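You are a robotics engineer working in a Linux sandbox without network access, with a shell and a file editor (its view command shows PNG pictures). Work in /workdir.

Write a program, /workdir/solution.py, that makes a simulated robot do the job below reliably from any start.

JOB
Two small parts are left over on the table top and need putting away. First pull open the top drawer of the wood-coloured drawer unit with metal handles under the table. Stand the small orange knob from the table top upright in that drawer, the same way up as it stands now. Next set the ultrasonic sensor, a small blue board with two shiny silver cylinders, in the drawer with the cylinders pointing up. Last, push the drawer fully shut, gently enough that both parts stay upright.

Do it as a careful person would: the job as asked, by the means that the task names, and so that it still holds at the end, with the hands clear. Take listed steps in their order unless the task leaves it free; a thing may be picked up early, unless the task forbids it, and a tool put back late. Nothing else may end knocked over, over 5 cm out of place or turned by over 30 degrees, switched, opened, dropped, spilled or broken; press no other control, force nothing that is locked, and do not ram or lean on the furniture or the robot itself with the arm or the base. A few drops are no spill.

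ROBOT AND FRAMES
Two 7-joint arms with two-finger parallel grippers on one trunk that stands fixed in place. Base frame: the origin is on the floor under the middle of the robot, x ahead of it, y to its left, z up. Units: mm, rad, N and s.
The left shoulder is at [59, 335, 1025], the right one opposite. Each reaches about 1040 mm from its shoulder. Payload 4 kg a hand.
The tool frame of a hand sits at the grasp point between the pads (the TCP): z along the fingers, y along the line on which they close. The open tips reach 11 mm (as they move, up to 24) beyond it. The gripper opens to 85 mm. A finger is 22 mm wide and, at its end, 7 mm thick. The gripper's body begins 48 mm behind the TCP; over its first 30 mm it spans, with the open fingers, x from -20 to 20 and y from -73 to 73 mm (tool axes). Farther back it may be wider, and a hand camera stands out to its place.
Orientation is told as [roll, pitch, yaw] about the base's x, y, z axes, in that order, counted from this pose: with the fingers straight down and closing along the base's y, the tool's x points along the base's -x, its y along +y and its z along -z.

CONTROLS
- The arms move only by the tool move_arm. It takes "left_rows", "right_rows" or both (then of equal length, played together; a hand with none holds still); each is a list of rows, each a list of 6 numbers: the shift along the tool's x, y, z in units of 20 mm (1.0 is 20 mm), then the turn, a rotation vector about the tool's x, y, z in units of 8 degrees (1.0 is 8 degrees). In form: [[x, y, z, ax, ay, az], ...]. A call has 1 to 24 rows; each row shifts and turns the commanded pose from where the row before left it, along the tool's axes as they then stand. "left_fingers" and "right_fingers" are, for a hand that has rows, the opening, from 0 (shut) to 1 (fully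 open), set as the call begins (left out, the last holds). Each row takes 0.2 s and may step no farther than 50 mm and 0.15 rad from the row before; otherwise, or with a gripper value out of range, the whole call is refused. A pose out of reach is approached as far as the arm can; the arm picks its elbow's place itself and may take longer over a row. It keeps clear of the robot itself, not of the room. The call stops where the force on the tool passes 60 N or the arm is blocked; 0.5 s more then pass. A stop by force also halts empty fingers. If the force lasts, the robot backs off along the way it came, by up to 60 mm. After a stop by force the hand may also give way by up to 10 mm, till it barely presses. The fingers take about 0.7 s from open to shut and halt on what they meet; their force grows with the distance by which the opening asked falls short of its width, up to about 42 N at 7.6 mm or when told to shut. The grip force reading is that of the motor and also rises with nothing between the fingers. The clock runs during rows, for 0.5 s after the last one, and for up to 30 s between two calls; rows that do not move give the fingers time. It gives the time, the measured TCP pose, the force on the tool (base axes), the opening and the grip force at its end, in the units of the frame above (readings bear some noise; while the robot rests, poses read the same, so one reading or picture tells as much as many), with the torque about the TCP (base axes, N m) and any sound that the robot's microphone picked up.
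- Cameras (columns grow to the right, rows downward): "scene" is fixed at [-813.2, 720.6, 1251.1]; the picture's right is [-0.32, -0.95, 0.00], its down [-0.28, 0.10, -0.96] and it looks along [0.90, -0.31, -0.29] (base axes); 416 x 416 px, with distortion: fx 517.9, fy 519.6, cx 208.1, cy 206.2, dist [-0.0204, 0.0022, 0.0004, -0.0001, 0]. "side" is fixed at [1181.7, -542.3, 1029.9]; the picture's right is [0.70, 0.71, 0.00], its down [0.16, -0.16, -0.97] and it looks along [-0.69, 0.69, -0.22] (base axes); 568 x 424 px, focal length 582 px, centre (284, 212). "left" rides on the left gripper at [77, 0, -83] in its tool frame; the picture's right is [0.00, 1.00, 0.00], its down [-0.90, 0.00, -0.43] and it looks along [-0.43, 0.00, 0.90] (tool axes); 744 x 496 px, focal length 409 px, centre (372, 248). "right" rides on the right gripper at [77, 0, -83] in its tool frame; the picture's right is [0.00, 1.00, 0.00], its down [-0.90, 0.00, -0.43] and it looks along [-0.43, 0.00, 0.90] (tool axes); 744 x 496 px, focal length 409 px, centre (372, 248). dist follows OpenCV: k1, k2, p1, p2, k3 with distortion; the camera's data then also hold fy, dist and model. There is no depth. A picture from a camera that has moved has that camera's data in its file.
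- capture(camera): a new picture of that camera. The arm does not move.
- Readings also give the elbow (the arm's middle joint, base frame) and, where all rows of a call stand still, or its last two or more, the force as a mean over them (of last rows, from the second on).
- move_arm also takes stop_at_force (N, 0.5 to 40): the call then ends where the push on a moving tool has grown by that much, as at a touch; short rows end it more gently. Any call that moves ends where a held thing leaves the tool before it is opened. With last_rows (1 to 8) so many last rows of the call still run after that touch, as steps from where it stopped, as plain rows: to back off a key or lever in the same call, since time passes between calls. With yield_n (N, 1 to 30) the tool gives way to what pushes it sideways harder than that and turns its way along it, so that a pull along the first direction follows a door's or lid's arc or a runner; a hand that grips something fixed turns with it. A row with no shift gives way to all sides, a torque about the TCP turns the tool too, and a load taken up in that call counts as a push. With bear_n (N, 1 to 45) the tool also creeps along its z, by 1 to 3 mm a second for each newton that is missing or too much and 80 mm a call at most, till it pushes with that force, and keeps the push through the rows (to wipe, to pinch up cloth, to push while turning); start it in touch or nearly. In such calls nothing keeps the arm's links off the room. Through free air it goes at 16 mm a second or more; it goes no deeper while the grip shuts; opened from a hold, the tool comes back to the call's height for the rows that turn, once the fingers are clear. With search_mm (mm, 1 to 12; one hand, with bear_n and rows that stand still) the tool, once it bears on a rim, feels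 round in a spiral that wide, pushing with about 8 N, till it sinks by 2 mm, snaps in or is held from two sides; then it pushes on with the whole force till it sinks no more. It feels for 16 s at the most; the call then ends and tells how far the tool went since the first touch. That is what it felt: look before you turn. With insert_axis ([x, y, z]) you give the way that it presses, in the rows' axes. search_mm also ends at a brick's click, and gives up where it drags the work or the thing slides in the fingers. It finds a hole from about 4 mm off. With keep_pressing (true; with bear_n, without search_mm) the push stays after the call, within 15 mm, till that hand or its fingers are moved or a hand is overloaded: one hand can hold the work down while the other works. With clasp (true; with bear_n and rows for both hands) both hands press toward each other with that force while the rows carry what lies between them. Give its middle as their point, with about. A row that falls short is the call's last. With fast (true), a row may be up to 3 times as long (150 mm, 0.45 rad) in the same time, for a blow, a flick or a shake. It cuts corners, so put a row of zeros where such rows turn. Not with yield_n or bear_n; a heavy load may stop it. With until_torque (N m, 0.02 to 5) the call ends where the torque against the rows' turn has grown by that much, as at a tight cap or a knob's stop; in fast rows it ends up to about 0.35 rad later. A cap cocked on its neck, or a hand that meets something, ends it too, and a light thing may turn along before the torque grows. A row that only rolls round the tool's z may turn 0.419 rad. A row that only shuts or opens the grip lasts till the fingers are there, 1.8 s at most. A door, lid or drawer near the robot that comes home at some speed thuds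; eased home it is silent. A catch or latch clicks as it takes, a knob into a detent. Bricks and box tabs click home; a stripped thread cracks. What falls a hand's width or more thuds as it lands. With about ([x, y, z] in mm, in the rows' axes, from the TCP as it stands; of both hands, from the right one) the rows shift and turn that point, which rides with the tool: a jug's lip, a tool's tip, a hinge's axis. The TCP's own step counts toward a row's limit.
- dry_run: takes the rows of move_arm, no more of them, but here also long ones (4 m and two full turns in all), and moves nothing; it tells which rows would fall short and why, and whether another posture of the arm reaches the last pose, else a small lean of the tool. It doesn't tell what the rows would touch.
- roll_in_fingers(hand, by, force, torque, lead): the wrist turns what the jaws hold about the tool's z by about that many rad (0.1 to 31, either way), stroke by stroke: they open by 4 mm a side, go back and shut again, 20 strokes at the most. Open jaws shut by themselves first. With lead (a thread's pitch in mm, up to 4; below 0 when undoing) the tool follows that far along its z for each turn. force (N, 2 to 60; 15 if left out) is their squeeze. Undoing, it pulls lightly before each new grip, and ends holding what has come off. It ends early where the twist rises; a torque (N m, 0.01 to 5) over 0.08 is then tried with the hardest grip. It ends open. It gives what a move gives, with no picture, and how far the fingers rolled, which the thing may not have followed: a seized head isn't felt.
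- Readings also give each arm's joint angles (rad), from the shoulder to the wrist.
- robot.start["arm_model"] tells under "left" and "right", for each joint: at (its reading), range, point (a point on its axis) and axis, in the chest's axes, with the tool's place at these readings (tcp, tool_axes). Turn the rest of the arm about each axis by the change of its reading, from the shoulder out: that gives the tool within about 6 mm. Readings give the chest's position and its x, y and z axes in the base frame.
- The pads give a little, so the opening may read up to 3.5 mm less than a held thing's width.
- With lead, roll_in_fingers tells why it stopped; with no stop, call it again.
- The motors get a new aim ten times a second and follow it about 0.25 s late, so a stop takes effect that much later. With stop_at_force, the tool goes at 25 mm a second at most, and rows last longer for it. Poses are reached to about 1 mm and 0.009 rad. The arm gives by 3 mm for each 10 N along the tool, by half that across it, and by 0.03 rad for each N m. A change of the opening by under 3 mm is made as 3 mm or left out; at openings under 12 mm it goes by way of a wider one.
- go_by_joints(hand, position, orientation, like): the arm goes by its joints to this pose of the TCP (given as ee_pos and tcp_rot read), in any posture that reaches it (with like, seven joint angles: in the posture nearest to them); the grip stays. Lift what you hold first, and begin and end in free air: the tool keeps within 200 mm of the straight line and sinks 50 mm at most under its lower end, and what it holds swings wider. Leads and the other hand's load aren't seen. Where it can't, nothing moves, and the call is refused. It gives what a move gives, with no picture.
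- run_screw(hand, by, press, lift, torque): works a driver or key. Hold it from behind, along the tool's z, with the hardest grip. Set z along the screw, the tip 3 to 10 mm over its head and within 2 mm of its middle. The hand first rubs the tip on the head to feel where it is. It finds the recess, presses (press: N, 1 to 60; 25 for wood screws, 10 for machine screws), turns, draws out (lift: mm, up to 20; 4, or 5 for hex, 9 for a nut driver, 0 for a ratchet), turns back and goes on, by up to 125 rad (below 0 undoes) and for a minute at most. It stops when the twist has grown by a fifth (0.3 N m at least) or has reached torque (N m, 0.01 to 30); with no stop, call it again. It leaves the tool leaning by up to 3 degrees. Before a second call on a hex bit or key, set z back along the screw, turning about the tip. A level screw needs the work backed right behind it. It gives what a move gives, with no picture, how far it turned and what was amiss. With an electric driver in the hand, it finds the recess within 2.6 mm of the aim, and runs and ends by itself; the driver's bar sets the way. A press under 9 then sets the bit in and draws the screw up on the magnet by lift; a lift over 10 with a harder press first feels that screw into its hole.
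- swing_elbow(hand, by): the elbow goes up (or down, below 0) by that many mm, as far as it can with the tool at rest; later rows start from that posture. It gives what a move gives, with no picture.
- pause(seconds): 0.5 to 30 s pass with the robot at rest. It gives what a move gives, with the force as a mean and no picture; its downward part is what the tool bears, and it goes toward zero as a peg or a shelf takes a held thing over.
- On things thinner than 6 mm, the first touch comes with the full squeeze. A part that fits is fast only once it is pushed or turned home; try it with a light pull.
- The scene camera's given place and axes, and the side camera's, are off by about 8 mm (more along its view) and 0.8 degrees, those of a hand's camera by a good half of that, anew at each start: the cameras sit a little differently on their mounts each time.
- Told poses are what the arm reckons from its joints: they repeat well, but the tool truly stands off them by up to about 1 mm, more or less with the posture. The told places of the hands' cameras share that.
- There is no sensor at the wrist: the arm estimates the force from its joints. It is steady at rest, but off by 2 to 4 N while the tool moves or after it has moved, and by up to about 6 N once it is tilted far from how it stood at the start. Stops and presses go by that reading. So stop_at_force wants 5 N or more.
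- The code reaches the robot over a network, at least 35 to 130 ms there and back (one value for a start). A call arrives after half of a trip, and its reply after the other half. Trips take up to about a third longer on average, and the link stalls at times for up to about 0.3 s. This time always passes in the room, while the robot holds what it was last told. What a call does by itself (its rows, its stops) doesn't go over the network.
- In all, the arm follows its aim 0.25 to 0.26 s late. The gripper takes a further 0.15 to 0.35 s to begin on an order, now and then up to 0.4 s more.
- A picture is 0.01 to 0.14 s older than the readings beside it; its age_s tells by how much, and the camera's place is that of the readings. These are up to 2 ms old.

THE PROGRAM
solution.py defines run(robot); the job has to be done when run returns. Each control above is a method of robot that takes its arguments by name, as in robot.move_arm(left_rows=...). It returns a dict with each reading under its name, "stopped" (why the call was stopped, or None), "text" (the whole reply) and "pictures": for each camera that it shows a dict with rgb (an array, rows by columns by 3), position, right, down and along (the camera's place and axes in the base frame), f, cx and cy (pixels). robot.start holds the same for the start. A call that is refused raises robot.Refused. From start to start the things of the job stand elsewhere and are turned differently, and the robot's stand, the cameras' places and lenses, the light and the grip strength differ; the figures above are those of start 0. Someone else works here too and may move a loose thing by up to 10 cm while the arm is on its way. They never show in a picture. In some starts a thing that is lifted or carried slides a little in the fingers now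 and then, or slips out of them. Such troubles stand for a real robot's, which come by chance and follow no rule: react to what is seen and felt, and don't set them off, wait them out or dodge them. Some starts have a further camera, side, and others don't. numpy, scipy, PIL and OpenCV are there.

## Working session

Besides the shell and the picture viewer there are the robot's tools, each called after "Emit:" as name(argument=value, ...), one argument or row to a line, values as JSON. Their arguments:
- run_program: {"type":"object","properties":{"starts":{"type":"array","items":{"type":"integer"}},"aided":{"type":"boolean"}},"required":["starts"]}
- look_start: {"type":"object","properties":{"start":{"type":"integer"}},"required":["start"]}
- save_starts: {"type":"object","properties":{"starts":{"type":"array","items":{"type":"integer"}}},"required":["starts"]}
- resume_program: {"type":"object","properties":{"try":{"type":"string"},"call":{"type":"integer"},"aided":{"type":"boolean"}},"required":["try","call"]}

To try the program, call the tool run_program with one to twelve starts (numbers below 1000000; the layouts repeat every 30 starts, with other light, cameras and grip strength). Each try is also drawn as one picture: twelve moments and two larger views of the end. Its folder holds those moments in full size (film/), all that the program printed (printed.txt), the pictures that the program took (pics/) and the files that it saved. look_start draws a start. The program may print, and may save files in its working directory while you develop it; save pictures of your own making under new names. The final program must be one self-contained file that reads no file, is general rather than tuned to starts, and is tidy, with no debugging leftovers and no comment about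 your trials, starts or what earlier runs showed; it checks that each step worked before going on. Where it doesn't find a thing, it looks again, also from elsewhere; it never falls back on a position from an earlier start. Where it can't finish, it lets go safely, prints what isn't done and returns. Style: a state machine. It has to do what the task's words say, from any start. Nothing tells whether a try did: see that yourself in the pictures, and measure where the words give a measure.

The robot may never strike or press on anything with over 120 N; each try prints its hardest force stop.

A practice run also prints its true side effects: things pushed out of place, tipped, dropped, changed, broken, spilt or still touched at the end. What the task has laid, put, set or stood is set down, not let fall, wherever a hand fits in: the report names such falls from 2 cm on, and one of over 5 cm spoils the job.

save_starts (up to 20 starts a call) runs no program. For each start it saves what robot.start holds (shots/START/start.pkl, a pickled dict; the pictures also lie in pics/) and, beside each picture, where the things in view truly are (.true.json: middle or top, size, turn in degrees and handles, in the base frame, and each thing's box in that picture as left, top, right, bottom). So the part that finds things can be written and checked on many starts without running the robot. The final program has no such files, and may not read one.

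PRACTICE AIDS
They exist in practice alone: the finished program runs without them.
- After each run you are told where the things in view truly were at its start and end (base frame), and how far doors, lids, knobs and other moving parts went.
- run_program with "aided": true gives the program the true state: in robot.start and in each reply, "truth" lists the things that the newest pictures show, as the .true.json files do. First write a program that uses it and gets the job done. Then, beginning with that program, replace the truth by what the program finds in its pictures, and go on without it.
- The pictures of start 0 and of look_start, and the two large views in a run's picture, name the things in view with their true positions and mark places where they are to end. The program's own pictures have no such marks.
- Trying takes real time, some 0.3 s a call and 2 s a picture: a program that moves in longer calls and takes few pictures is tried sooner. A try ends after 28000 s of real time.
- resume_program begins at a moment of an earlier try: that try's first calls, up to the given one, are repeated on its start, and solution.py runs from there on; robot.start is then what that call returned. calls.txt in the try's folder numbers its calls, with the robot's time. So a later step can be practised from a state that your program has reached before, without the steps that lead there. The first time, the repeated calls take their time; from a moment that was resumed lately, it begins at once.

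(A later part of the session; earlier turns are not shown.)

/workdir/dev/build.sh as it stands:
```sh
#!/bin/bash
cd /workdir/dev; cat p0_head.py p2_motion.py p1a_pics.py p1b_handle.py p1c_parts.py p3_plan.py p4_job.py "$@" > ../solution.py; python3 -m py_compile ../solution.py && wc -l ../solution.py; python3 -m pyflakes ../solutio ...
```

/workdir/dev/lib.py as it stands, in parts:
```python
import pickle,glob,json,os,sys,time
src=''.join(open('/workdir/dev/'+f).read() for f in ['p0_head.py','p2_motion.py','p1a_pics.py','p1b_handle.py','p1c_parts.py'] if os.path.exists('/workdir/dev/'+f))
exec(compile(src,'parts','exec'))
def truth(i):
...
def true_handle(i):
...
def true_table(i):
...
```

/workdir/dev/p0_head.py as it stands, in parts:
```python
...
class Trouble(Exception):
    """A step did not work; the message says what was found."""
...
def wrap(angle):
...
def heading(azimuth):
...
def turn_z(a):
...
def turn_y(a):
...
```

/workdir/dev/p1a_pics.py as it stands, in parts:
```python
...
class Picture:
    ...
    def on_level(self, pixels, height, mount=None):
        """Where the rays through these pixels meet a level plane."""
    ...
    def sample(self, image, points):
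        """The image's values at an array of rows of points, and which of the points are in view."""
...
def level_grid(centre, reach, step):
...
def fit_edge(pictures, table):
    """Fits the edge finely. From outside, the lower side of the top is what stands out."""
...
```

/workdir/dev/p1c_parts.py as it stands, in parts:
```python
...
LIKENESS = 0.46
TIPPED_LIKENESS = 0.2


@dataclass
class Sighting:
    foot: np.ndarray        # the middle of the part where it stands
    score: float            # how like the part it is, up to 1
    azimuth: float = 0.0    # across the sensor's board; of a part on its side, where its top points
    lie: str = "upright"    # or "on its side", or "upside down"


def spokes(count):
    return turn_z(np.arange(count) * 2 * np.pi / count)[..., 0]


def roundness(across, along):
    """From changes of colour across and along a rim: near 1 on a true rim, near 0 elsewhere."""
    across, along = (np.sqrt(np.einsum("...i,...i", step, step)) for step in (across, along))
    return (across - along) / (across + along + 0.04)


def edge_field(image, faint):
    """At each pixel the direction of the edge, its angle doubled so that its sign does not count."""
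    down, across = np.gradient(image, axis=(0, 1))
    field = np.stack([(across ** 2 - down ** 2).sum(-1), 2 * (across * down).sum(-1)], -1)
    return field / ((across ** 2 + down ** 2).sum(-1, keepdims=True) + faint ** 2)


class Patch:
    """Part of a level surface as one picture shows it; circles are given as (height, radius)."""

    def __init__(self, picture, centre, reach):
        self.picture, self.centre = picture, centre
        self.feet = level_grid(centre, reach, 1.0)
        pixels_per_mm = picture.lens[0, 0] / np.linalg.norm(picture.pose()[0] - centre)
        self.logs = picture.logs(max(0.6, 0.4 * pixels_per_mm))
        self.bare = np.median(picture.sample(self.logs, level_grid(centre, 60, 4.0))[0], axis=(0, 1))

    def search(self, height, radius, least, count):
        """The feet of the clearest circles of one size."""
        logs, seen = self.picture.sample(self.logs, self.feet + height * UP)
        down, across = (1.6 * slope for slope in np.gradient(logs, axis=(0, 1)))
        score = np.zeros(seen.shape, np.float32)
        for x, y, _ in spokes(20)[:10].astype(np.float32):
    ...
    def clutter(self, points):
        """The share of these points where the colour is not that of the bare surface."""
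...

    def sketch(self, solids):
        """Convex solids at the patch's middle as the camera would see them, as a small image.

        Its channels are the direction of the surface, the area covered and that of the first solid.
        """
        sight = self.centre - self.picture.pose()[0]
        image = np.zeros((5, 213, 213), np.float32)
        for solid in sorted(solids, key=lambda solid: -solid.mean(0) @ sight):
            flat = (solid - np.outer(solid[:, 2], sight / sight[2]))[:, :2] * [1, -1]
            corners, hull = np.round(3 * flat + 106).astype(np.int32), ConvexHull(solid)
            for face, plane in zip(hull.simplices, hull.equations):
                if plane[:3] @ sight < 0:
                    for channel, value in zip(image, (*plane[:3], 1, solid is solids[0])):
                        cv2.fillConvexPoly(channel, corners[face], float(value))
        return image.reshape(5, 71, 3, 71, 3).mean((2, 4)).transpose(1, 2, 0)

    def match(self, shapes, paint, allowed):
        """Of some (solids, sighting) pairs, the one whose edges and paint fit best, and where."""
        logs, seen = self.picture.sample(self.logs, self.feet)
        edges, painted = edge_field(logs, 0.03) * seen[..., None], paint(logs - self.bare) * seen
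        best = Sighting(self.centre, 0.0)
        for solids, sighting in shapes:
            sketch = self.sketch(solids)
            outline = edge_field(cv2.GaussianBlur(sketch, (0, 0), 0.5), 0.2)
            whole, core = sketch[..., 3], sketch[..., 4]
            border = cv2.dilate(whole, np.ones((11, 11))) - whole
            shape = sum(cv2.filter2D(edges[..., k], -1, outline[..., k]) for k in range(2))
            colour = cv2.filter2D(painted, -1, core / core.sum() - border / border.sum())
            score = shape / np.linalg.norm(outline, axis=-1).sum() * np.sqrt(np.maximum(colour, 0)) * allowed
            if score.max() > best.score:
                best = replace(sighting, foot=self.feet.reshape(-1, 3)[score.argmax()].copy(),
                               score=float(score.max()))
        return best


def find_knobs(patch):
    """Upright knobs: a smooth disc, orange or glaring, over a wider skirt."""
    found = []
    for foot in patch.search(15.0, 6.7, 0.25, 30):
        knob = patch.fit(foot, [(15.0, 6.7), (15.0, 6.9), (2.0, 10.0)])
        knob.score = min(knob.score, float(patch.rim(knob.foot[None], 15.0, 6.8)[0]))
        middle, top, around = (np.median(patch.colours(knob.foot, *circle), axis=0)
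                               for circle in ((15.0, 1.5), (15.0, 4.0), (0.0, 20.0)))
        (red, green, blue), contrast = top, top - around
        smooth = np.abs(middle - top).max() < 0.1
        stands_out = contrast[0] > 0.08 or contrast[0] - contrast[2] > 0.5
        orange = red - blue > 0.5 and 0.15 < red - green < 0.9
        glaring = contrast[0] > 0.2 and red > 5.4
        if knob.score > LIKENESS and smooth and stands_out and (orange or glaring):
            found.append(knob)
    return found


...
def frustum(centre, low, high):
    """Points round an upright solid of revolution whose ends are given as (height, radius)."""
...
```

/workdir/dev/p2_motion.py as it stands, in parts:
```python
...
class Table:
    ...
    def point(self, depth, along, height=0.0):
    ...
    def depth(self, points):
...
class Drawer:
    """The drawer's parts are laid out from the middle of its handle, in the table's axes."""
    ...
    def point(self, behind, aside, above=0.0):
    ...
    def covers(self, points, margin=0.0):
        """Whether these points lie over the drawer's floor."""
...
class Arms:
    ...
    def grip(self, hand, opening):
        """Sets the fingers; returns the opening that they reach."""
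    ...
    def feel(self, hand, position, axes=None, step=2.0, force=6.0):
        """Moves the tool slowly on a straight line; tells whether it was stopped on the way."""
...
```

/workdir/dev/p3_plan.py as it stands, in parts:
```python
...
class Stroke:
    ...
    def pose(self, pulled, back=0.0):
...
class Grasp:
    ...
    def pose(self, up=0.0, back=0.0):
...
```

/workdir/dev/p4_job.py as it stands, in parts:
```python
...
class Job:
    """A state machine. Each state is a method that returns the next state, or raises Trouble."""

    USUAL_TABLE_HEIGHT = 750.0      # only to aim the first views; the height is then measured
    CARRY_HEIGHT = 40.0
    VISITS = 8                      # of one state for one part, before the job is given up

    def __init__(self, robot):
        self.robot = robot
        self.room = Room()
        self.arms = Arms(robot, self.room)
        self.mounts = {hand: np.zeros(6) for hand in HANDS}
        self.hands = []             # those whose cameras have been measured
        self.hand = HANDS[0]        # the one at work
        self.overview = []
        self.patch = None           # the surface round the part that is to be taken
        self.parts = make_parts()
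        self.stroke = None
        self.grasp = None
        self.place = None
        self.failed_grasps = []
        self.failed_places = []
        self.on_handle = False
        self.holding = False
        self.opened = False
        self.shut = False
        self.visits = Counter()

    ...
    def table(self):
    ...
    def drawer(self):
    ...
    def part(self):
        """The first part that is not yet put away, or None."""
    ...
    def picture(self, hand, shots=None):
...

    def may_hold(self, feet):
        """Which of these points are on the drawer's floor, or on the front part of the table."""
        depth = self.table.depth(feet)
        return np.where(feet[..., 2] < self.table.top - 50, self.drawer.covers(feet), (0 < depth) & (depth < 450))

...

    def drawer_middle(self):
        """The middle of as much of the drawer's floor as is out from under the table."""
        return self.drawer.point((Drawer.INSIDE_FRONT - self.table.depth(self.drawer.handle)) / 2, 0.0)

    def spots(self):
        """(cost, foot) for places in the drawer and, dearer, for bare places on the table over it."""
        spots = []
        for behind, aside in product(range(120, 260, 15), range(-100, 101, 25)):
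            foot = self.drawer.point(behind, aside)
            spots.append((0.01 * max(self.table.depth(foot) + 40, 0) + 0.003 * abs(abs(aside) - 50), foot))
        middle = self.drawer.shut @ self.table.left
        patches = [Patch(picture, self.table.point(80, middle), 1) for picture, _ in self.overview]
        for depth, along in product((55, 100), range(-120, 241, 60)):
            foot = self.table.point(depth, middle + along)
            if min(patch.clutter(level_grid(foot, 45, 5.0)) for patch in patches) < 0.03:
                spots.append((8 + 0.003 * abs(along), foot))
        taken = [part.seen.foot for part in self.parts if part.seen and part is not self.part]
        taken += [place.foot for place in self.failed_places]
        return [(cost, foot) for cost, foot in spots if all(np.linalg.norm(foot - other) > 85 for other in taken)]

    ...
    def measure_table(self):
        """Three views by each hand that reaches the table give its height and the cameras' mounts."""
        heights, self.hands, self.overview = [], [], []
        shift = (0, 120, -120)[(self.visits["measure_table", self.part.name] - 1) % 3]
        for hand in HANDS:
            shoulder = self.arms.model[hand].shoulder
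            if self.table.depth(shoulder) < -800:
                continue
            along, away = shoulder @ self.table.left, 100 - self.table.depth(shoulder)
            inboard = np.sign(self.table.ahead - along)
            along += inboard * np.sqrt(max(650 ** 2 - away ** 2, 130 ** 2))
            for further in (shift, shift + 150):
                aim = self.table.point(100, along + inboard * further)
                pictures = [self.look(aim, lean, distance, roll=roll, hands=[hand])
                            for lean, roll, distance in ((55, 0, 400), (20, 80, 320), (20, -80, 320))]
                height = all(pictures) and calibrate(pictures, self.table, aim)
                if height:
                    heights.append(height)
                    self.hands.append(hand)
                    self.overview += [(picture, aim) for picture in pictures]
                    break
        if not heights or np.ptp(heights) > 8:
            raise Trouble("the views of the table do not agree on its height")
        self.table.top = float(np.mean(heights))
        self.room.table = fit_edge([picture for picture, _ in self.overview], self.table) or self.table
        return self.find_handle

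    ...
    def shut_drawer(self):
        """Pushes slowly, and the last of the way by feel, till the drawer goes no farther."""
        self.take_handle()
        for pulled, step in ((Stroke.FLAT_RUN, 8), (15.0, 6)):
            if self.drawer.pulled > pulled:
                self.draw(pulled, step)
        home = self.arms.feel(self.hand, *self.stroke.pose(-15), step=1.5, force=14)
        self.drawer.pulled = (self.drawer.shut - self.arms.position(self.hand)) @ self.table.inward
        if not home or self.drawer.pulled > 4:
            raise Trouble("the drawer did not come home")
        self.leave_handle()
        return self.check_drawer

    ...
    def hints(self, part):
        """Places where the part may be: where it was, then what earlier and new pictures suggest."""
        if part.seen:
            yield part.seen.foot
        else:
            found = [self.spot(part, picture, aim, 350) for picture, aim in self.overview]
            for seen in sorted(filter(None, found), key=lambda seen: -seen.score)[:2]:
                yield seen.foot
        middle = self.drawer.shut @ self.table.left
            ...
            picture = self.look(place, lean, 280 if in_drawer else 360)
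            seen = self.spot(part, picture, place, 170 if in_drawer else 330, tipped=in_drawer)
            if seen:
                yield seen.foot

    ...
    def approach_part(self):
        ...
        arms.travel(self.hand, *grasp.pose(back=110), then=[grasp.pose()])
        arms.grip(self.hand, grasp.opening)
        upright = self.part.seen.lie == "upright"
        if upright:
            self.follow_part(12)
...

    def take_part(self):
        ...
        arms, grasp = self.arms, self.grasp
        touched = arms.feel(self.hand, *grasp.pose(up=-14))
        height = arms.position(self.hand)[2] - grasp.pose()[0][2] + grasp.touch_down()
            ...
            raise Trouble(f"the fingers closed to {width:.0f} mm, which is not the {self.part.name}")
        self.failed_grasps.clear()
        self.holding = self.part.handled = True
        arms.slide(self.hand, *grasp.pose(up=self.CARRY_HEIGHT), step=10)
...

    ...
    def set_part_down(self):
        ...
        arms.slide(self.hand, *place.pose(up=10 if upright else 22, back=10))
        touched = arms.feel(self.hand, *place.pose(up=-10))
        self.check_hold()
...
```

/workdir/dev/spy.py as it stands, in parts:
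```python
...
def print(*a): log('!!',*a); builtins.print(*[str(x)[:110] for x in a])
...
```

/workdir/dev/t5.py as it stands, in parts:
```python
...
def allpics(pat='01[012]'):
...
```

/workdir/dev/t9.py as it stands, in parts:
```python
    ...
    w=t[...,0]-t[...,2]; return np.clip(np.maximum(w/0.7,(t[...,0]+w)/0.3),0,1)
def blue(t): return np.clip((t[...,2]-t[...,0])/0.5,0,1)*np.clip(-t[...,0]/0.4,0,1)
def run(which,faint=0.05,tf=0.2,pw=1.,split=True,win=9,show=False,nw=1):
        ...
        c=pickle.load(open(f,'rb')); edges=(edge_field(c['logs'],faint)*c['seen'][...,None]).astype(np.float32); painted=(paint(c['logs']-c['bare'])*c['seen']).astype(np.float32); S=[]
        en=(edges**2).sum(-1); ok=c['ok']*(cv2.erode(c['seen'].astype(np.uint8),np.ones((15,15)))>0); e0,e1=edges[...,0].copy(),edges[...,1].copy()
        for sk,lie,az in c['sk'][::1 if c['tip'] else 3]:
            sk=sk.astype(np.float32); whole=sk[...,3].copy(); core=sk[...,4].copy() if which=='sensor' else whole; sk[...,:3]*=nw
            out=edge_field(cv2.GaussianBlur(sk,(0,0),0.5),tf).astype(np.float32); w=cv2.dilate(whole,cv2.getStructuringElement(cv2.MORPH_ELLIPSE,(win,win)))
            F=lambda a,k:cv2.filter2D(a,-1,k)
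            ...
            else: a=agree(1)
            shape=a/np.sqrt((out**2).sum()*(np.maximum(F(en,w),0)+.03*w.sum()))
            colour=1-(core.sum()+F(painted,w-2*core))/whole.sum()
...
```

View /workdir/view/sensor.jpg

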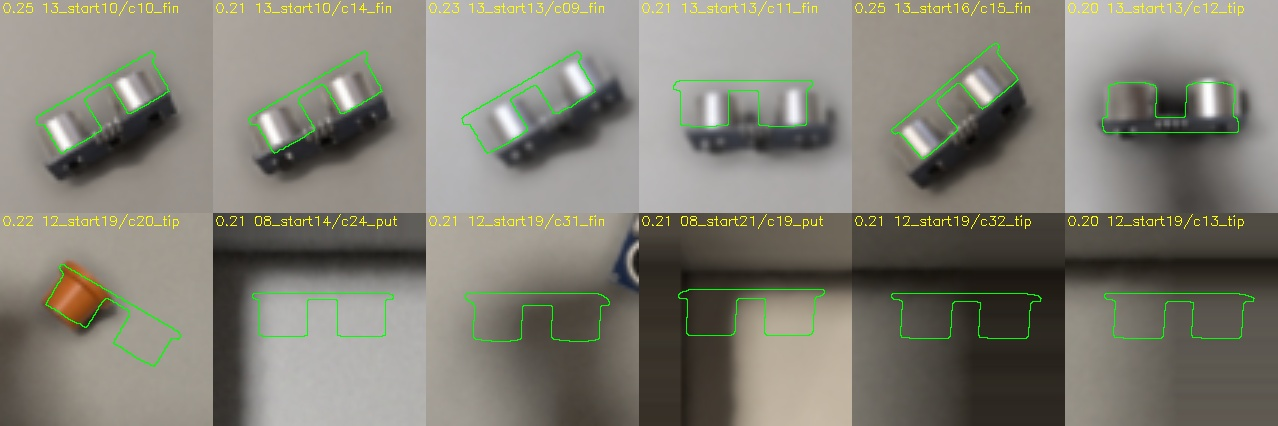

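```bash
cd /workdir/dev && python3 - <<'E'
s=open('t9.py').read()
s=s.replace("def blue(t): return np.clip((t[...,2]-t[...,0])/0.5,0,1)*np.clip(-t[...,0]/0.4,0,1)","def blue(t): return np.clip(-t[...,0]/DK,0,1)*np.clip((t[...,2]-t[...,0])/BL+B0,0,1)\nDK,BL,B0=.7,.2,.5")
s=s.replace("pw=1.,","pw=.5,fl=.15,eb=0,g={},").replace("+.03*w.sum()","+fl*w.sum()").replace("nw=1):\n","nw=2):\n    globals().update(g)\n")
s=s.replace("        en=(edges**2)","        if eb: edges=cv2.GaussianBlur(edges,(0,0),eb)\n        en=(edges**2)").replace("astype(np.float32); w=cv2.dilate","astype(np.float32); out=cv2.GaussianBlur(out,(0,0),eb) if eb else out; w=cv2.dilate")
open('t9.py','w').write(s)
E
export OMP_NUM_THREADS=1; time (python3 t9.py sensor "[dict(show=1),dict(eb=1),dict(eb=1.5,fl=.08),dict(eb=1,g=dict(DK=.9,BL=.3,B0=.2))]" > /tmp/a.txt & python3 t9.py sensor "[dict(eb=1,pw=1),dict(eb=1,faint=.1,fl=.1),dict(eb=1,fl=.4),dict(eb=1,nw=4)]" > /tmp/b.txt; wait); cat /tmp/a.txt /tmp/b.txt
```

```text
sensor {'show': 1}
   760 n 12 true [0.29 0.3  0.31 0.31] med 0.33 margin [0.09 0.11 0.11 0.11 0.13] false [0.35 0.31 0.29 0.28] []
   490 n 19 true [0.24 0.25 0.25 0.25] med 0.3 margin [0.04 0.05 0.06 0.06 0.07] false [0.23 0.23 0.23 0.22] []
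sensor {'eb': 1}
   760 n 12 true [0.37 0.39 0.39 0.39] med 0.43 margin [0.09 0.11 0.13 0.14 0.14] false [0.4  0.38 0.37 0.35] []
   490 n 19 true [0.32 0.33 0.33 0.34] med 0.38 margin [0.06 0.08 0.09 0.09 0.09] false [0.28 0.27 0.27 0.27] []
sensor {'eb': 1.5, 'fl': 0.08}
   760 n 12 true [0.43 0.44 0.45 0.45] med 0.49 margin [0.08 0.09 0.14 0.14 0.15] false [0.46 0.45 0.43 0.41] []
   490 n 19 true [0.37 0.38 0.38 0.41] med 0.45 margin [0.07 0.08 0.1  0.1  0.11] false [0.32 0.32 0.31 0.31] []
sensor {'eb': 1, 'g': {'DK': 0.9, 'BL': 0.3, 'B0': 0.2}}
   760 n 12 true [0.42 0.43 0.43 0.44] med 0.45 margin [0.12 0.14 0.14 0.16 0.16] false [0.41 0.39 0.37 0.37] []
   490 n 19 true [0.35 0.37 0.37 0.39] med 0.41 margin [0.03 0.04 0.07 0.07 0.08] false [0.29 0.28 0.27 0.27] []
sensor {'eb': 1, 'pw': 1}
   760 n 12 true [0.24 0.25 0.26 0.27] med 0.31 margin [-1.    0.03  0.04  0.09  0.1 ] false [0.34 0.3  0.29 0.25] ['012_start22/c23_tipped']
   490 n 19 true [0.2  0.21 0.24 0.26] med 0.3 margin [0.06 0.08 0.09 0.1  0.12] false [0.24 0.21 0.21 0.21] []
sensor {'eb': 1, 'faint': 0.1, 'fl': 0.1}
   760 n 12 true [0.38 0.4  0.4  0.41] med 0.44 margin [0.12 0.14 0.15 0.16 0.16] false [0.39 0.37 0.37 0.34] []
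   490 n 19 true [0.33 0.33 0.34 0.36] med 0.39 margin [0.1  0.11 0.11 0.12 0.15] false [0.3  0.27 0.27 0.26] []
sensor {'eb': 1, 'fl': 0.4}
   760 n 12 true [0.31 0.32 0.32 0.33] med 0.35 margin [0.09 0.1  0.11 0.11 0.12] false [0.33 0.32 0.3  0.28] []
   490 n 19 true [0.27 0.27 0.27 0.28] med 0.32 margin [0.05 0.07 0.08 0.08 0.09] false [0.22 0.22 0.22 0.21] []
sensor {'eb': 1, 'nw': 4}
   760 n 12 true [0.38 0.39 0.39 0.4 ] med 0.44 margin [0.09 0.11 0.13 0.14 0.14] false [0.4  0.39 0.36 0.36] []
   490 n 19 true [0.33 0.34 0.34 0.36] med 0.39 margin [0.06 0.08 0.08 0.09 0.09] false [0.28 0.28 0.27 0.27] []
real	3m50.727s
user	7m10.944s
sys	0m17.739s
```

```bash
cd /workdir/dev && python3 - <<'E'
s=open('p1c_parts.py').read()
a=s.index('    def sketch(self'); b=s.index('def find_knobs')
s=s[:a]+'''    def sketch(self, solids):
        """(points, painted) solids at the patch's middle as the camera would see them, as a small image.

        Its channels are the surface's normal, the area covered and the area painted.
        """
        sight = self.centre - self.picture.pose()[0]
        image = np.zeros((5, 213, 213), np.float32)
        for points, painted in sorted(solids, key=lambda solid: -solid[0].mean(0) @ sight):
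            flat = (points - np.outer(points[:, 2], sight / sight[2]))[:, :2] * [1, -1]
            corners, hull = np.round(3 * flat + 106).astype(np.int32), ConvexHull(points)
            for face, normal in zip(hull.simplices, hull.equations[:, :3]):
                if normal @ sight < 0:
                    for channel, value in zip(image, (*(2 * normal), 1, painted)):
                        cv2.fillConvexPoly(channel, corners[face], float(value))
        return image.reshape(5, 71, 3, 71, 3).mean((2, 4)).transpose(1, 2, 0)

    def match(self, shapes, paint):
        """Where any of some (solids, sighting) pairs fits: by its paint and its edges along and across."""
        logs, seen = self.picture.sample(self.logs, self.feet)
        edges, paints = edge_field(logs, 0.1) * seen, paint(logs - self.bare) * seen
        scores = []
        for solids, sighting in shapes:
            sketch = self.sketch(solids)
            outline, whole, painted = edge_field(cv2.GaussianBlur(sketch, (0, 0), 0.5), 0.2), *sketch.T[3:].mT
            window = cv2.dilate(whole, cv2.getStructuringElement(cv2.MORPH_ELLIPSE, (9, 9)))
            across = outline[0] * np.cos(2 * sighting.azimuth) > outline[1] * np.sin(2 * sighting.azimuth)
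            agreement = np.prod([np.maximum(sum(map(correlate, edges, outline * half)), 0)
                                 for half in (across, ~across)], 0)
            energy = (outline ** 2).sum() * correlate((edges ** 2).sum(0) + 0.1, window)
            colour = 1 - (painted.sum() + correlate(paints, window - 2 * painted)) / whole.sum()
            scores.append(2 * np.sqrt(agreement / energy * np.maximum(colour, 0)))
        best = np.max(scores, 0) * cv2.erode(seen.astype(np.uint8), np.ones((15, 15)))
        peaks = (best == cv2.dilate(best, np.ones((31, 31)))) & (best > TIPPED_LIKENESS)
        return [replace(shapes[index][1], foot=foot, score=float(score))
                for index, foot, score in zip(np.argmax(scores, 0)[peaks], self.feet[peaks], best[peaks])]


'''+s[b:]
s=s.replace("""            outline, whole, painted = edge_field(cv2.GaussianBlur(sketch, (0, 0), 0.5), 0.2), *sketch.T[3:].mT
""","""            outline = edge_field(cv2.GaussianBlur(sketch, (0, 0), 0.5), 0.2)
            whole, painted = sketch[..., 3], sketch[..., 4]
""")
a=s.index('def edge_field'); b=s.index('class Patch')
s=s[:a]+'''def edge_field(image, faint):
    """The direction of the edges as two images, its angle doubled so that its sign does not count."""
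    down, across = np.gradient(image, axis=(0, 1))
    strength = (across ** 2 + down ** 2).sum(-1) + faint ** 2
    return np.array([cv2.GaussianBlur(term.sum(-1) / strength, (0, 0), 1.2)
                     for term in (across ** 2 - down ** 2, 2 * across * down)])


def correlate(image, kernel):
    return cv2.filter2D(image, -1, kernel)


'''+s[b:]
a=s.index('@dataclass\nclass Part')
s=s[:a]+'''@dataclass
class Part:
    name: str
    find: object            # finds it in a patch where it stands upright
    solids: list            # its shape as convex solids: (points, whether it has the paint)
    paint: object           # how much a colour, told against the bare surface, is its paint: 0 to 1
    side_tilt: float        # how far it has turned when it lies on its side
    width: float            # along its y
    depth: float            # along its x; None if it is round
    seen: Sighting = None
    handled: bool = False
    stowed: bool = False

    def find_tipped(self, patch):
        """Finds it in a patch where it lies in any other way."""
        shapes = []
        for lie, tilt, count in (("on its side", self.side_tilt, 36),
                                 ("upside down", np.pi, 18 if self.depth else 1)):
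            corners = np.vstack([points for points, _ in self.solids]) @ turn_y(tilt).T
            foot = np.append((corners.min(0) + corners.max(0))[:2] / 2, corners[:, 2].min())
            for azimuth in np.radians(10) * np.arange(count):
                solids = [((points @ turn_y(tilt).T - foot) @ turn_z(azimuth).T, painted)
                          for points, painted in self.solids]
                shapes.append((solids, Sighting(None, 0.0, azimuth, lie)))
        return patch.match(shapes, self.paint)


def make_parts():
    origin, aside = np.zeros(3), 13 * heading(np.pi / 2)
    knob = [(frustum(origin, (3.5, 7.9), (15.0, 6.8)), True), (frustum(origin, (0.0, 10.0), (3.5, 10.0)), True)]
    sensor = [(np.array(list(product((-10, 10), (-22.5, 22.5), (2.2, 3.8)))), True),
              *((frustum(centre, (4.0, 8.0), (16.0, 8.0)), False) for centre in (aside, -aside))]

    def orange(tint):
        warmer = tint[..., 0] - tint[..., 2]
        return np.clip(np.maximum(warmer / 0.7, (tint[..., 0] + warmer) / 0.3), 0, 1)

    def dark_blue(tint):
        return np.clip(-tint[..., 0] / 0.8, 0, 1) * np.clip((tint[..., 2] - tint[..., 0]) / 0.3 + 0.3, 0, 1)

    return [Part("knob", find_knobs, knob, orange, np.pi / 2, 20.0, None),
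            Part("sensor", find_sensors, sensor, dark_blue, np.radians(101), 43.0, 18.0)]
'''
s=s.replace("TIPPED_LIKENESS = 0.2","TIPPED_LIKENESS = 0.32")
open('p1c_parts.py','w').write(s)
E
cat > t6.py <<'E'
from t5 import *
cv2.setNumThreads(1)
import lib; lib.TIPPED_LIKENESS=0.2; k_=int(sys.argv[1]); part=make_parts()[k_]; name=('spare knob','ultrasonic sensor')[k_]; out=[]; t0=time.time(); n=0
for p,z,T in allpics(sys.argv[2]):
    if p.tag.startswith(('cal','measure','near','approach','hover')): continue
    if '011_start10' in p.file and int(p.file.split('/c')[-1][:2])>26: continue
    if '011_start15' in p.file and int(p.file.split('/c')[-1][:2])>15: continue
    aim=p.on_level(np.array([[372.,230]]),z)[0]; P=Patch(p,aim,140); n+=1
    i=int(p.file.split('start')[-1].split('/')[0]); H,nn=true_handle(i); D=Drawer(true_table(i),H,340.)
    t=p.truth.get(name); o=[v for k,v in p.truth.items() if k!=name and k in('spare knob','ultrasonic sensor')]; hit=False
    for k in part.find_tipped(P):
        if not(D.covers(k.foot,4) if z<700 else T.depth(k.foot)>0): continue
        e=np.linalg.norm(k.foot[:2]-t['centre'][:2]) if t else 999
        if e<35 and t.get('tilt',0)>30:
            if e<12: hit=True; good=(k.lie=='upside down')==(t['tilt']>150) and (part.name=='knob' or abs(wrap((k.azimuth-np.radians(t['yaw']))*(1+(t['tilt']>150))))<0.35); out.append((z,'tip',k.score if good else -k.score))
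        elif e<35: out.append((z,'up',k.score))
        elif o and np.linalg.norm(k.foot[:2]-o[0]['centre'][:2])<35: out.append((z,'other',k.score))
        else: out.append((z,'false',k.score))
    if t and t.get('tilt',0)>30 and not hit and np.abs(np.array(t['centre'])-aim).max()<120: print('miss',p.file)
print(part.name,(time.time()-t0)/n)
for z in(760,490):
    for kind in('tip','up','other','false'):
        v=np.sort([o[2] for o in out if o[:2]==(z,kind)]).round(2); print('  ',z,kind,len(v),v[:8] if kind=='tip' else v[::-1][:6])
E
export OMP_NUM_THREADS=1; (python3 t6.py 0 '01[0123]' > /tmp/a.txt & python3 t6.py 1 '01[0123]' > /tmp/b.txt; wait); cat /tmp/a.txt /tmp/b.txt
```

```text
miss /workdir/runs/012_start22/c26_tipped.pkl
knob 1.368471628580338
   760 tip 21 [0.32 0.38 0.39 0.39 0.4  0.42 0.42 0.43]
   760 up 15 [0.6  0.58 0.57 0.57 0.57 0.57]
   760 other 0 []
   760 false 10 [0.31 0.29 0.29 0.29 0.28 0.26]
   490 tip 31 [-0.49 -0.48 -0.48 -0.47 -0.47  0.24  0.32  0.34]
   490 up 27 [0.7  0.69 0.68 0.68 0.67 0.67]
   490 other 36 [0.28 0.28 0.27 0.27 0.27 0.27]
   490 false 1 [0.22]
sensor 1.9113614085393074
   760 tip 12 [0.38 0.41 0.43 0.43 0.44 0.44 0.44 0.47]
   760 up 28 [0.35 0.34 0.34 0.33 0.32 0.32]
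   760 other 16 [0.3  0.29 0.29 0.27 0.27 0.24]
   760 false 153 [0.41 0.39 0.36 0.36 0.36 0.35]
   490 tip 19 [0.32 0.35 0.37 0.38 0.39 0.39 0.39 0.39]
   490 up 76 [0.35 0.34 0.34 0.32 0.31 0.31]
   490 other 57 [0.33 0.32 0.32 0.31 0.31 0.31]
   490 false 35 [0.28 0.28 0.27 0.27 0.26 0.26]
```

```bash
cd /workdir/dev && export OMP_NUM_THREADS=1; (python3 t9.py knob "[dict(eb=1.2,faint=.1,fl=.1,nw=n) for n in(1,.5,.2)]" > /tmp/a.txt & python3 t9.py knob "[dict(eb=1,faint=.07,fl=.1,nw=n,pw=p) for n,p in((1,.5),(.5,.5),(1,.75))]" > /tmp/b.txt; wait); cat /tmp/a.txt /tmp/b.txt
```

```text
knob {'eb': 1.2, 'faint': 0.1, 'fl': 0.1, 'nw': 1}
knob {'eb': 1, 'faint': 0.07, 'fl': 0.1, 'nw': 1, 'pw': 0.5}Traceback (most recent call last):
  File "/workdir/dev/t9.py", line 41, in <module>
    for kw in eval(sys.argv[2]): print(sys.argv[1],kw); run(sys.argv[1],**kw)
                                                        ~~~^^^^^^^^^^^^^^^^^^
  File "/workdir/dev/t9.py", line 12, in run
    c=pickle.load(open(f,'rb')); edges=(edge_field(c['logs'],faint)*c['seen'][...,None]).astype(np.float32); painted=(paint(c['logs']-c['bare'])*c['seen']).astype(np.float32); S=[]
                                        ~~~~~~~~~~~~~~~~~~~~~~~~~~~^~~~~~~~~~~~~~~~~~~~
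ValueError: operands could not be broadcast together with shapes (2,261,261) (261,261,1) 
Traceback (most recent call last):
  File "/workdir/dev/t9.py", line 41, in <module>
    for kw in eval(sys.argv[2]): print(sys.argv[1],kw); run(sys.argv[1],**kw)
                                                        ~~~^^^^^^^^^^^^^^^^^^
  File "/workdir/dev/t9.py", line 12, in run
    c=pickle.load(open(f,'rb')); edges=(edge_field(c['logs'],faint)*c['seen'][...,None]).astype(np.float32); painted=(paint(c['logs']-c['bare'])*c['seen']).astype(np.float32); S=[]
                                        ~~~~~~~~~~~~~~~~~~~~~~~~~~~^~~~~~~~~~~~~~~~~~~~
ValueError: operands could not be broadcast together with shapes (2,261,261) (261,261,1) 
```

```bash
cd /workdir/dev && python3 - <<'E'
s=open('t9.py').read()
s=s.replace("cv2.setNumThreads(1)\n","""cv2.setNumThreads(1)
def edge_field(image,faint):
    down, across = np.gradient(image, axis=(0, 1))
    return np.stack([(across ** 2 - down ** 2).sum(-1), 2 * (across * down).sum(-1)], -1) / ((across ** 2 + down ** 2).sum(-1, keepdims=True) + faint ** 2)
""")
open('t9.py','w').write(s)
E
export OMP_NUM_THREADS=1; (python3 t9.py knob "[dict(eb=1.2,faint=.1,fl=.1,nw=n) for n in(1,.5,.2)]" > /tmp/a.txt & python3 t9.py knob "[dict(eb=1,faint=.07,fl=.1,nw=n,pw=p) for n,p in((1,.5),(.5,.5),(1,.75))]" > /tmp/b.txt; wait); cat /tmp/a.txt /tmp/b.txt
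```

```text
knob {'eb': 1.2, 'faint': 0.1, 'fl': 0.1, 'nw': 1}
   760 n 21 true [0.34 0.38 0.38 0.44] med 0.47 margin [0.12 0.12 0.13 0.13 0.14] false [0.32 0.2  0.18 0.16] []
   490 n 29 true [0.37 0.39 0.42 0.47] med 0.57 margin [-1.    0.02  0.05  0.05  0.05] false [0.27 0.24 0.24 0.23] ['012_start19/c11_tipped']
knob {'eb': 1.2, 'faint': 0.1, 'fl': 0.1, 'nw': 0.5}
   760 n 21 true [0.31 0.36 0.37 0.4 ] med 0.43 margin [0.08 0.08 0.09 0.09 0.09] false [0.32 0.17 0.16 0.14] []
   490 n 29 true [0.33 0.34 0.37 0.45] med 0.53 margin [-1.   -1.    0.03  0.03  0.03] false [0.27 0.24 0.23 0.23] ['012_start19/c09_find', '012_start19/c11_tipped']
knob {'eb': 1.2, 'faint': 0.1, 'fl': 0.1, 'nw': 0.2}
   760 n 21 true [0.28 0.35 0.35 0.36] med 0.39 margin [0.03 0.03 0.04 0.04 0.05] false [0.32 0.17 0.15 0.13] []
   490 n 29 true [0.31 0.33 0.35 0.44] med 0.52 margin [-1.   -1.    0.    0.01  0.01] false [0.27 0.23 0.23 0.23] ['012_start19/c09_find', '012_start19/c11_tipped']
knob {'eb': 1, 'faint': 0.07, 'fl': 0.1, 'nw': 1, 'pw': 0.5}
   760 n 21 true [0.34 0.39 0.39 0.44] med 0.47 margin [0.13 0.14 0.14 0.15 0.15] false [0.32 0.2  0.18 0.16] []
   490 n 29 true [0.37 0.38 0.42 0.47] med 0.57 margin [0.01 0.05 0.05 0.06 0.06] false [0.25 0.24 0.23 0.23] []
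knob {'eb': 1, 'faint': 0.07, 'fl': 0.1, 'nw': 0.5, 'pw': 0.5}
   760 n 21 true [0.31 0.37 0.37 0.39] med 0.43 margin [0.08 0.09 0.09 0.1  0.1 ] false [0.32 0.17 0.16 0.15] []
   490 n 29 true [0.33 0.34 0.37 0.43] med 0.53 margin [-1.    0.01  0.03  0.04  0.04] false [0.25 0.23 0.22 0.22] ['012_start19/c11_tipped']
knob {'eb': 1, 'faint': 0.07, 'fl': 0.1, 'nw': 1, 'pw': 0.75}
   760 n 21 true [0.26 0.3  0.31 0.38] med 0.42 margin [0.1  0.11 0.11 0.11 0.12] false [0.27 0.15 0.13 0.12] []
   490 n 29 true [0.33 0.34 0.37 0.43] med 0.54 margin [0.01 0.04 0.06 0.06 0.06] false [0.18 0.17 0.16 0.16] []
```

```bash
cd /workdir/dev && python3 - <<'E'
s=open('p1c_parts.py').read()
s=s.replace("(*(2 * normal), 1, painted)","(*(normal * (2 - painted)), 1, painted)")
s=s.replace("Its channels are the surface's normal, the area covered and the area painted.","Its channels are the normal (doubled on bare metal), the area covered and the area painted.")
s=s.replace("strength, (0, 0), 1.2)","strength, (0, 0), 0.9)").replace("edge_field(logs, 0.1)","edge_field(logs, 0.08)").replace("TIPPED_LIKENESS = 0.32","TIPPED_LIKENESS = 0.29")
open('p1c_parts.py','w').write(s)

s=open('p4_job.py').read()
a=s.index('    def may_hold(self'); b=s.index('    def drawer_middle')
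s=s[:a]+'''    def was_bare(self, foot, reach):
        """Whether the first views of the table showed nothing round this place."""
        return min(patch.clutter(level_grid(foot, reach, 5.0)) for patch in self.overview) < 0.03

    def may_lie(self, part, foot):
        """Whether a likeness of the tipped part here cannot be put down to something else."""
        others = self.empty + [other.seen.foot for other in self.parts if other.seen and other is not part]
        if any(np.linalg.norm(foot - other) < 30 for other in others):
            return False
        return self.in_drawer(foot) or np.linalg.norm(foot - self.grasp.foot) < 60 or self.was_bare(foot, 15)

    def spot(self, part, picture, centre, reach, tipped=False):
        """The best sighting of a part near a place on the table or in the drawer, or None."""
        if not picture:
            return None
        in_drawer = self.in_drawer(centre)
        patch = Patch(picture, centre if in_drawer else np.append(centre[:2], self.table.top), reach)

        def supported(seen):
            return self.drawer.covers(seen.foot) if in_drawer else 0 < self.table.depth(seen.foot) < 450

        found = list(filter(supported, part.find(patch)))
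        if tipped and not found:
            found = [seen for seen in filter(supported, part.find_tipped(patch)) if self.may_lie(part, seen.foot)]
        return max(found, key=lambda seen: seen.score, default=None)

'''+s[b:]
s=s.replace('''        patches = [Patch(picture, self.table.point(80, middle), 1) for picture, _ in self.overview]
''','').replace("if min(patch.clutter(level_grid(foot, 45, 5.0)) for patch in patches) < 0.03:","if self.was_bare(foot, 45):")
s=s.replace("self.overview += [(picture, aim) for picture in pictures]","self.overview += [Patch(picture, np.append(aim[:2], height), 1) for picture in pictures]")
s=s.replace("fit_edge([picture for picture, _ in self.overview], self.table)","fit_edge([patch.picture for patch in self.overview], self.table)")
s=s.replace("[self.spot(part, picture, aim, 350) for picture, aim in self.overview]","[self.spot(part, patch.picture, patch.centre, 350) for patch in self.overview]")
s=s.replace("        self.overview = []\n","        self.overview = []          # the table as it was at first\n")
s=s.replace("        self.failed_places = []\n","        self.failed_places = []\n        self.empty = []             # where the fingers have closed on nothing\n")
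s=s.replace("VISITS = 8 ","VISITS = 12")
s=s.replace("170 if in_drawer else 330, tipped=in_drawer)","170 if in_drawer else 330, tipped=part.handled)")
s=s.replace("arms.feel(self.hand, *grasp.pose(up=-14))","arms.feel(self.hand, *grasp.pose(up=-24), step=2.2)")
s=s.replace("arms.feel(self.hand, *place.pose(up=-10))","arms.feel(self.hand, *place.pose(up=-18), step=2.2)")
s=s.replace("self.stroke.pose(-15), step=1.5","self.stroke.pose(-20), step=1.5")
s=s.replace('''            arms.grip(self.hand, grasp.opening)
            raise Trouble(f"the fingers closed''','''            arms.grip(self.hand, grasp.opening)
            self.empty += [grasp.foot] * (width < 5)
            raise Trouble(f"the fingers closed''')
s=s.replace("        self.failed_grasps.clear()\n","        self.failed_grasps, self.empty = [], []\n")
open('p4_job.py','w').write(s)
E
export OMP_NUM_THREADS=1; (python3 t6.py 0 '01[0123]' > /tmp/a.txt & python3 t6.py 1 '01[0123]' > /tmp/b.txt; wait); cat /tmp/a.txt /tmp/b.txt; ./build.sh spy.py
```

```text
miss /workdir/runs/012_start22/c26_tipped.pkl
knob 1.463288359152965
   760 tip 21 [0.32 0.4  0.42 0.42 0.44 0.44 0.44 0.47]
   760 up 15 [0.58 0.57 0.56 0.56 0.56 0.55]
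   760 other 0 []
   760 false 10 [0.33 0.31 0.31 0.3  0.28 0.24]
   490 tip 31 [0.22 0.3  0.32 0.36 0.38 0.44 0.47 0.47]
   490 up 27 [0.68 0.67 0.67 0.66 0.66 0.65]
   490 other 27 [0.29 0.28 0.26 0.25 0.24 0.24]
   490 false 1 [0.21]
sensor 2.0927982956935196
   760 tip 12 [0.37 0.4  0.42 0.42 0.43 0.43 0.43 0.45]
   760 up 27 [0.33 0.33 0.32 0.32 0.31 0.3 ]
   760 other 21 [0.31 0.3  0.29 0.28 0.28 0.26]
   760 false 161 [0.38 0.37 0.36 0.36 0.36 0.35]
   490 tip 19 [0.32 0.34 0.35 0.36 0.37 0.38 0.38 0.38]
   490 up 90 [0.36 0.34 0.33 0.32 0.32 0.31]
   490 other 60 [0.32 0.31 0.31 0.31 0.3  0.3 ]
   490 false 49 [0.27 0.27 0.26 0.26 0.26 0.26]
1514 ../solution.py
```

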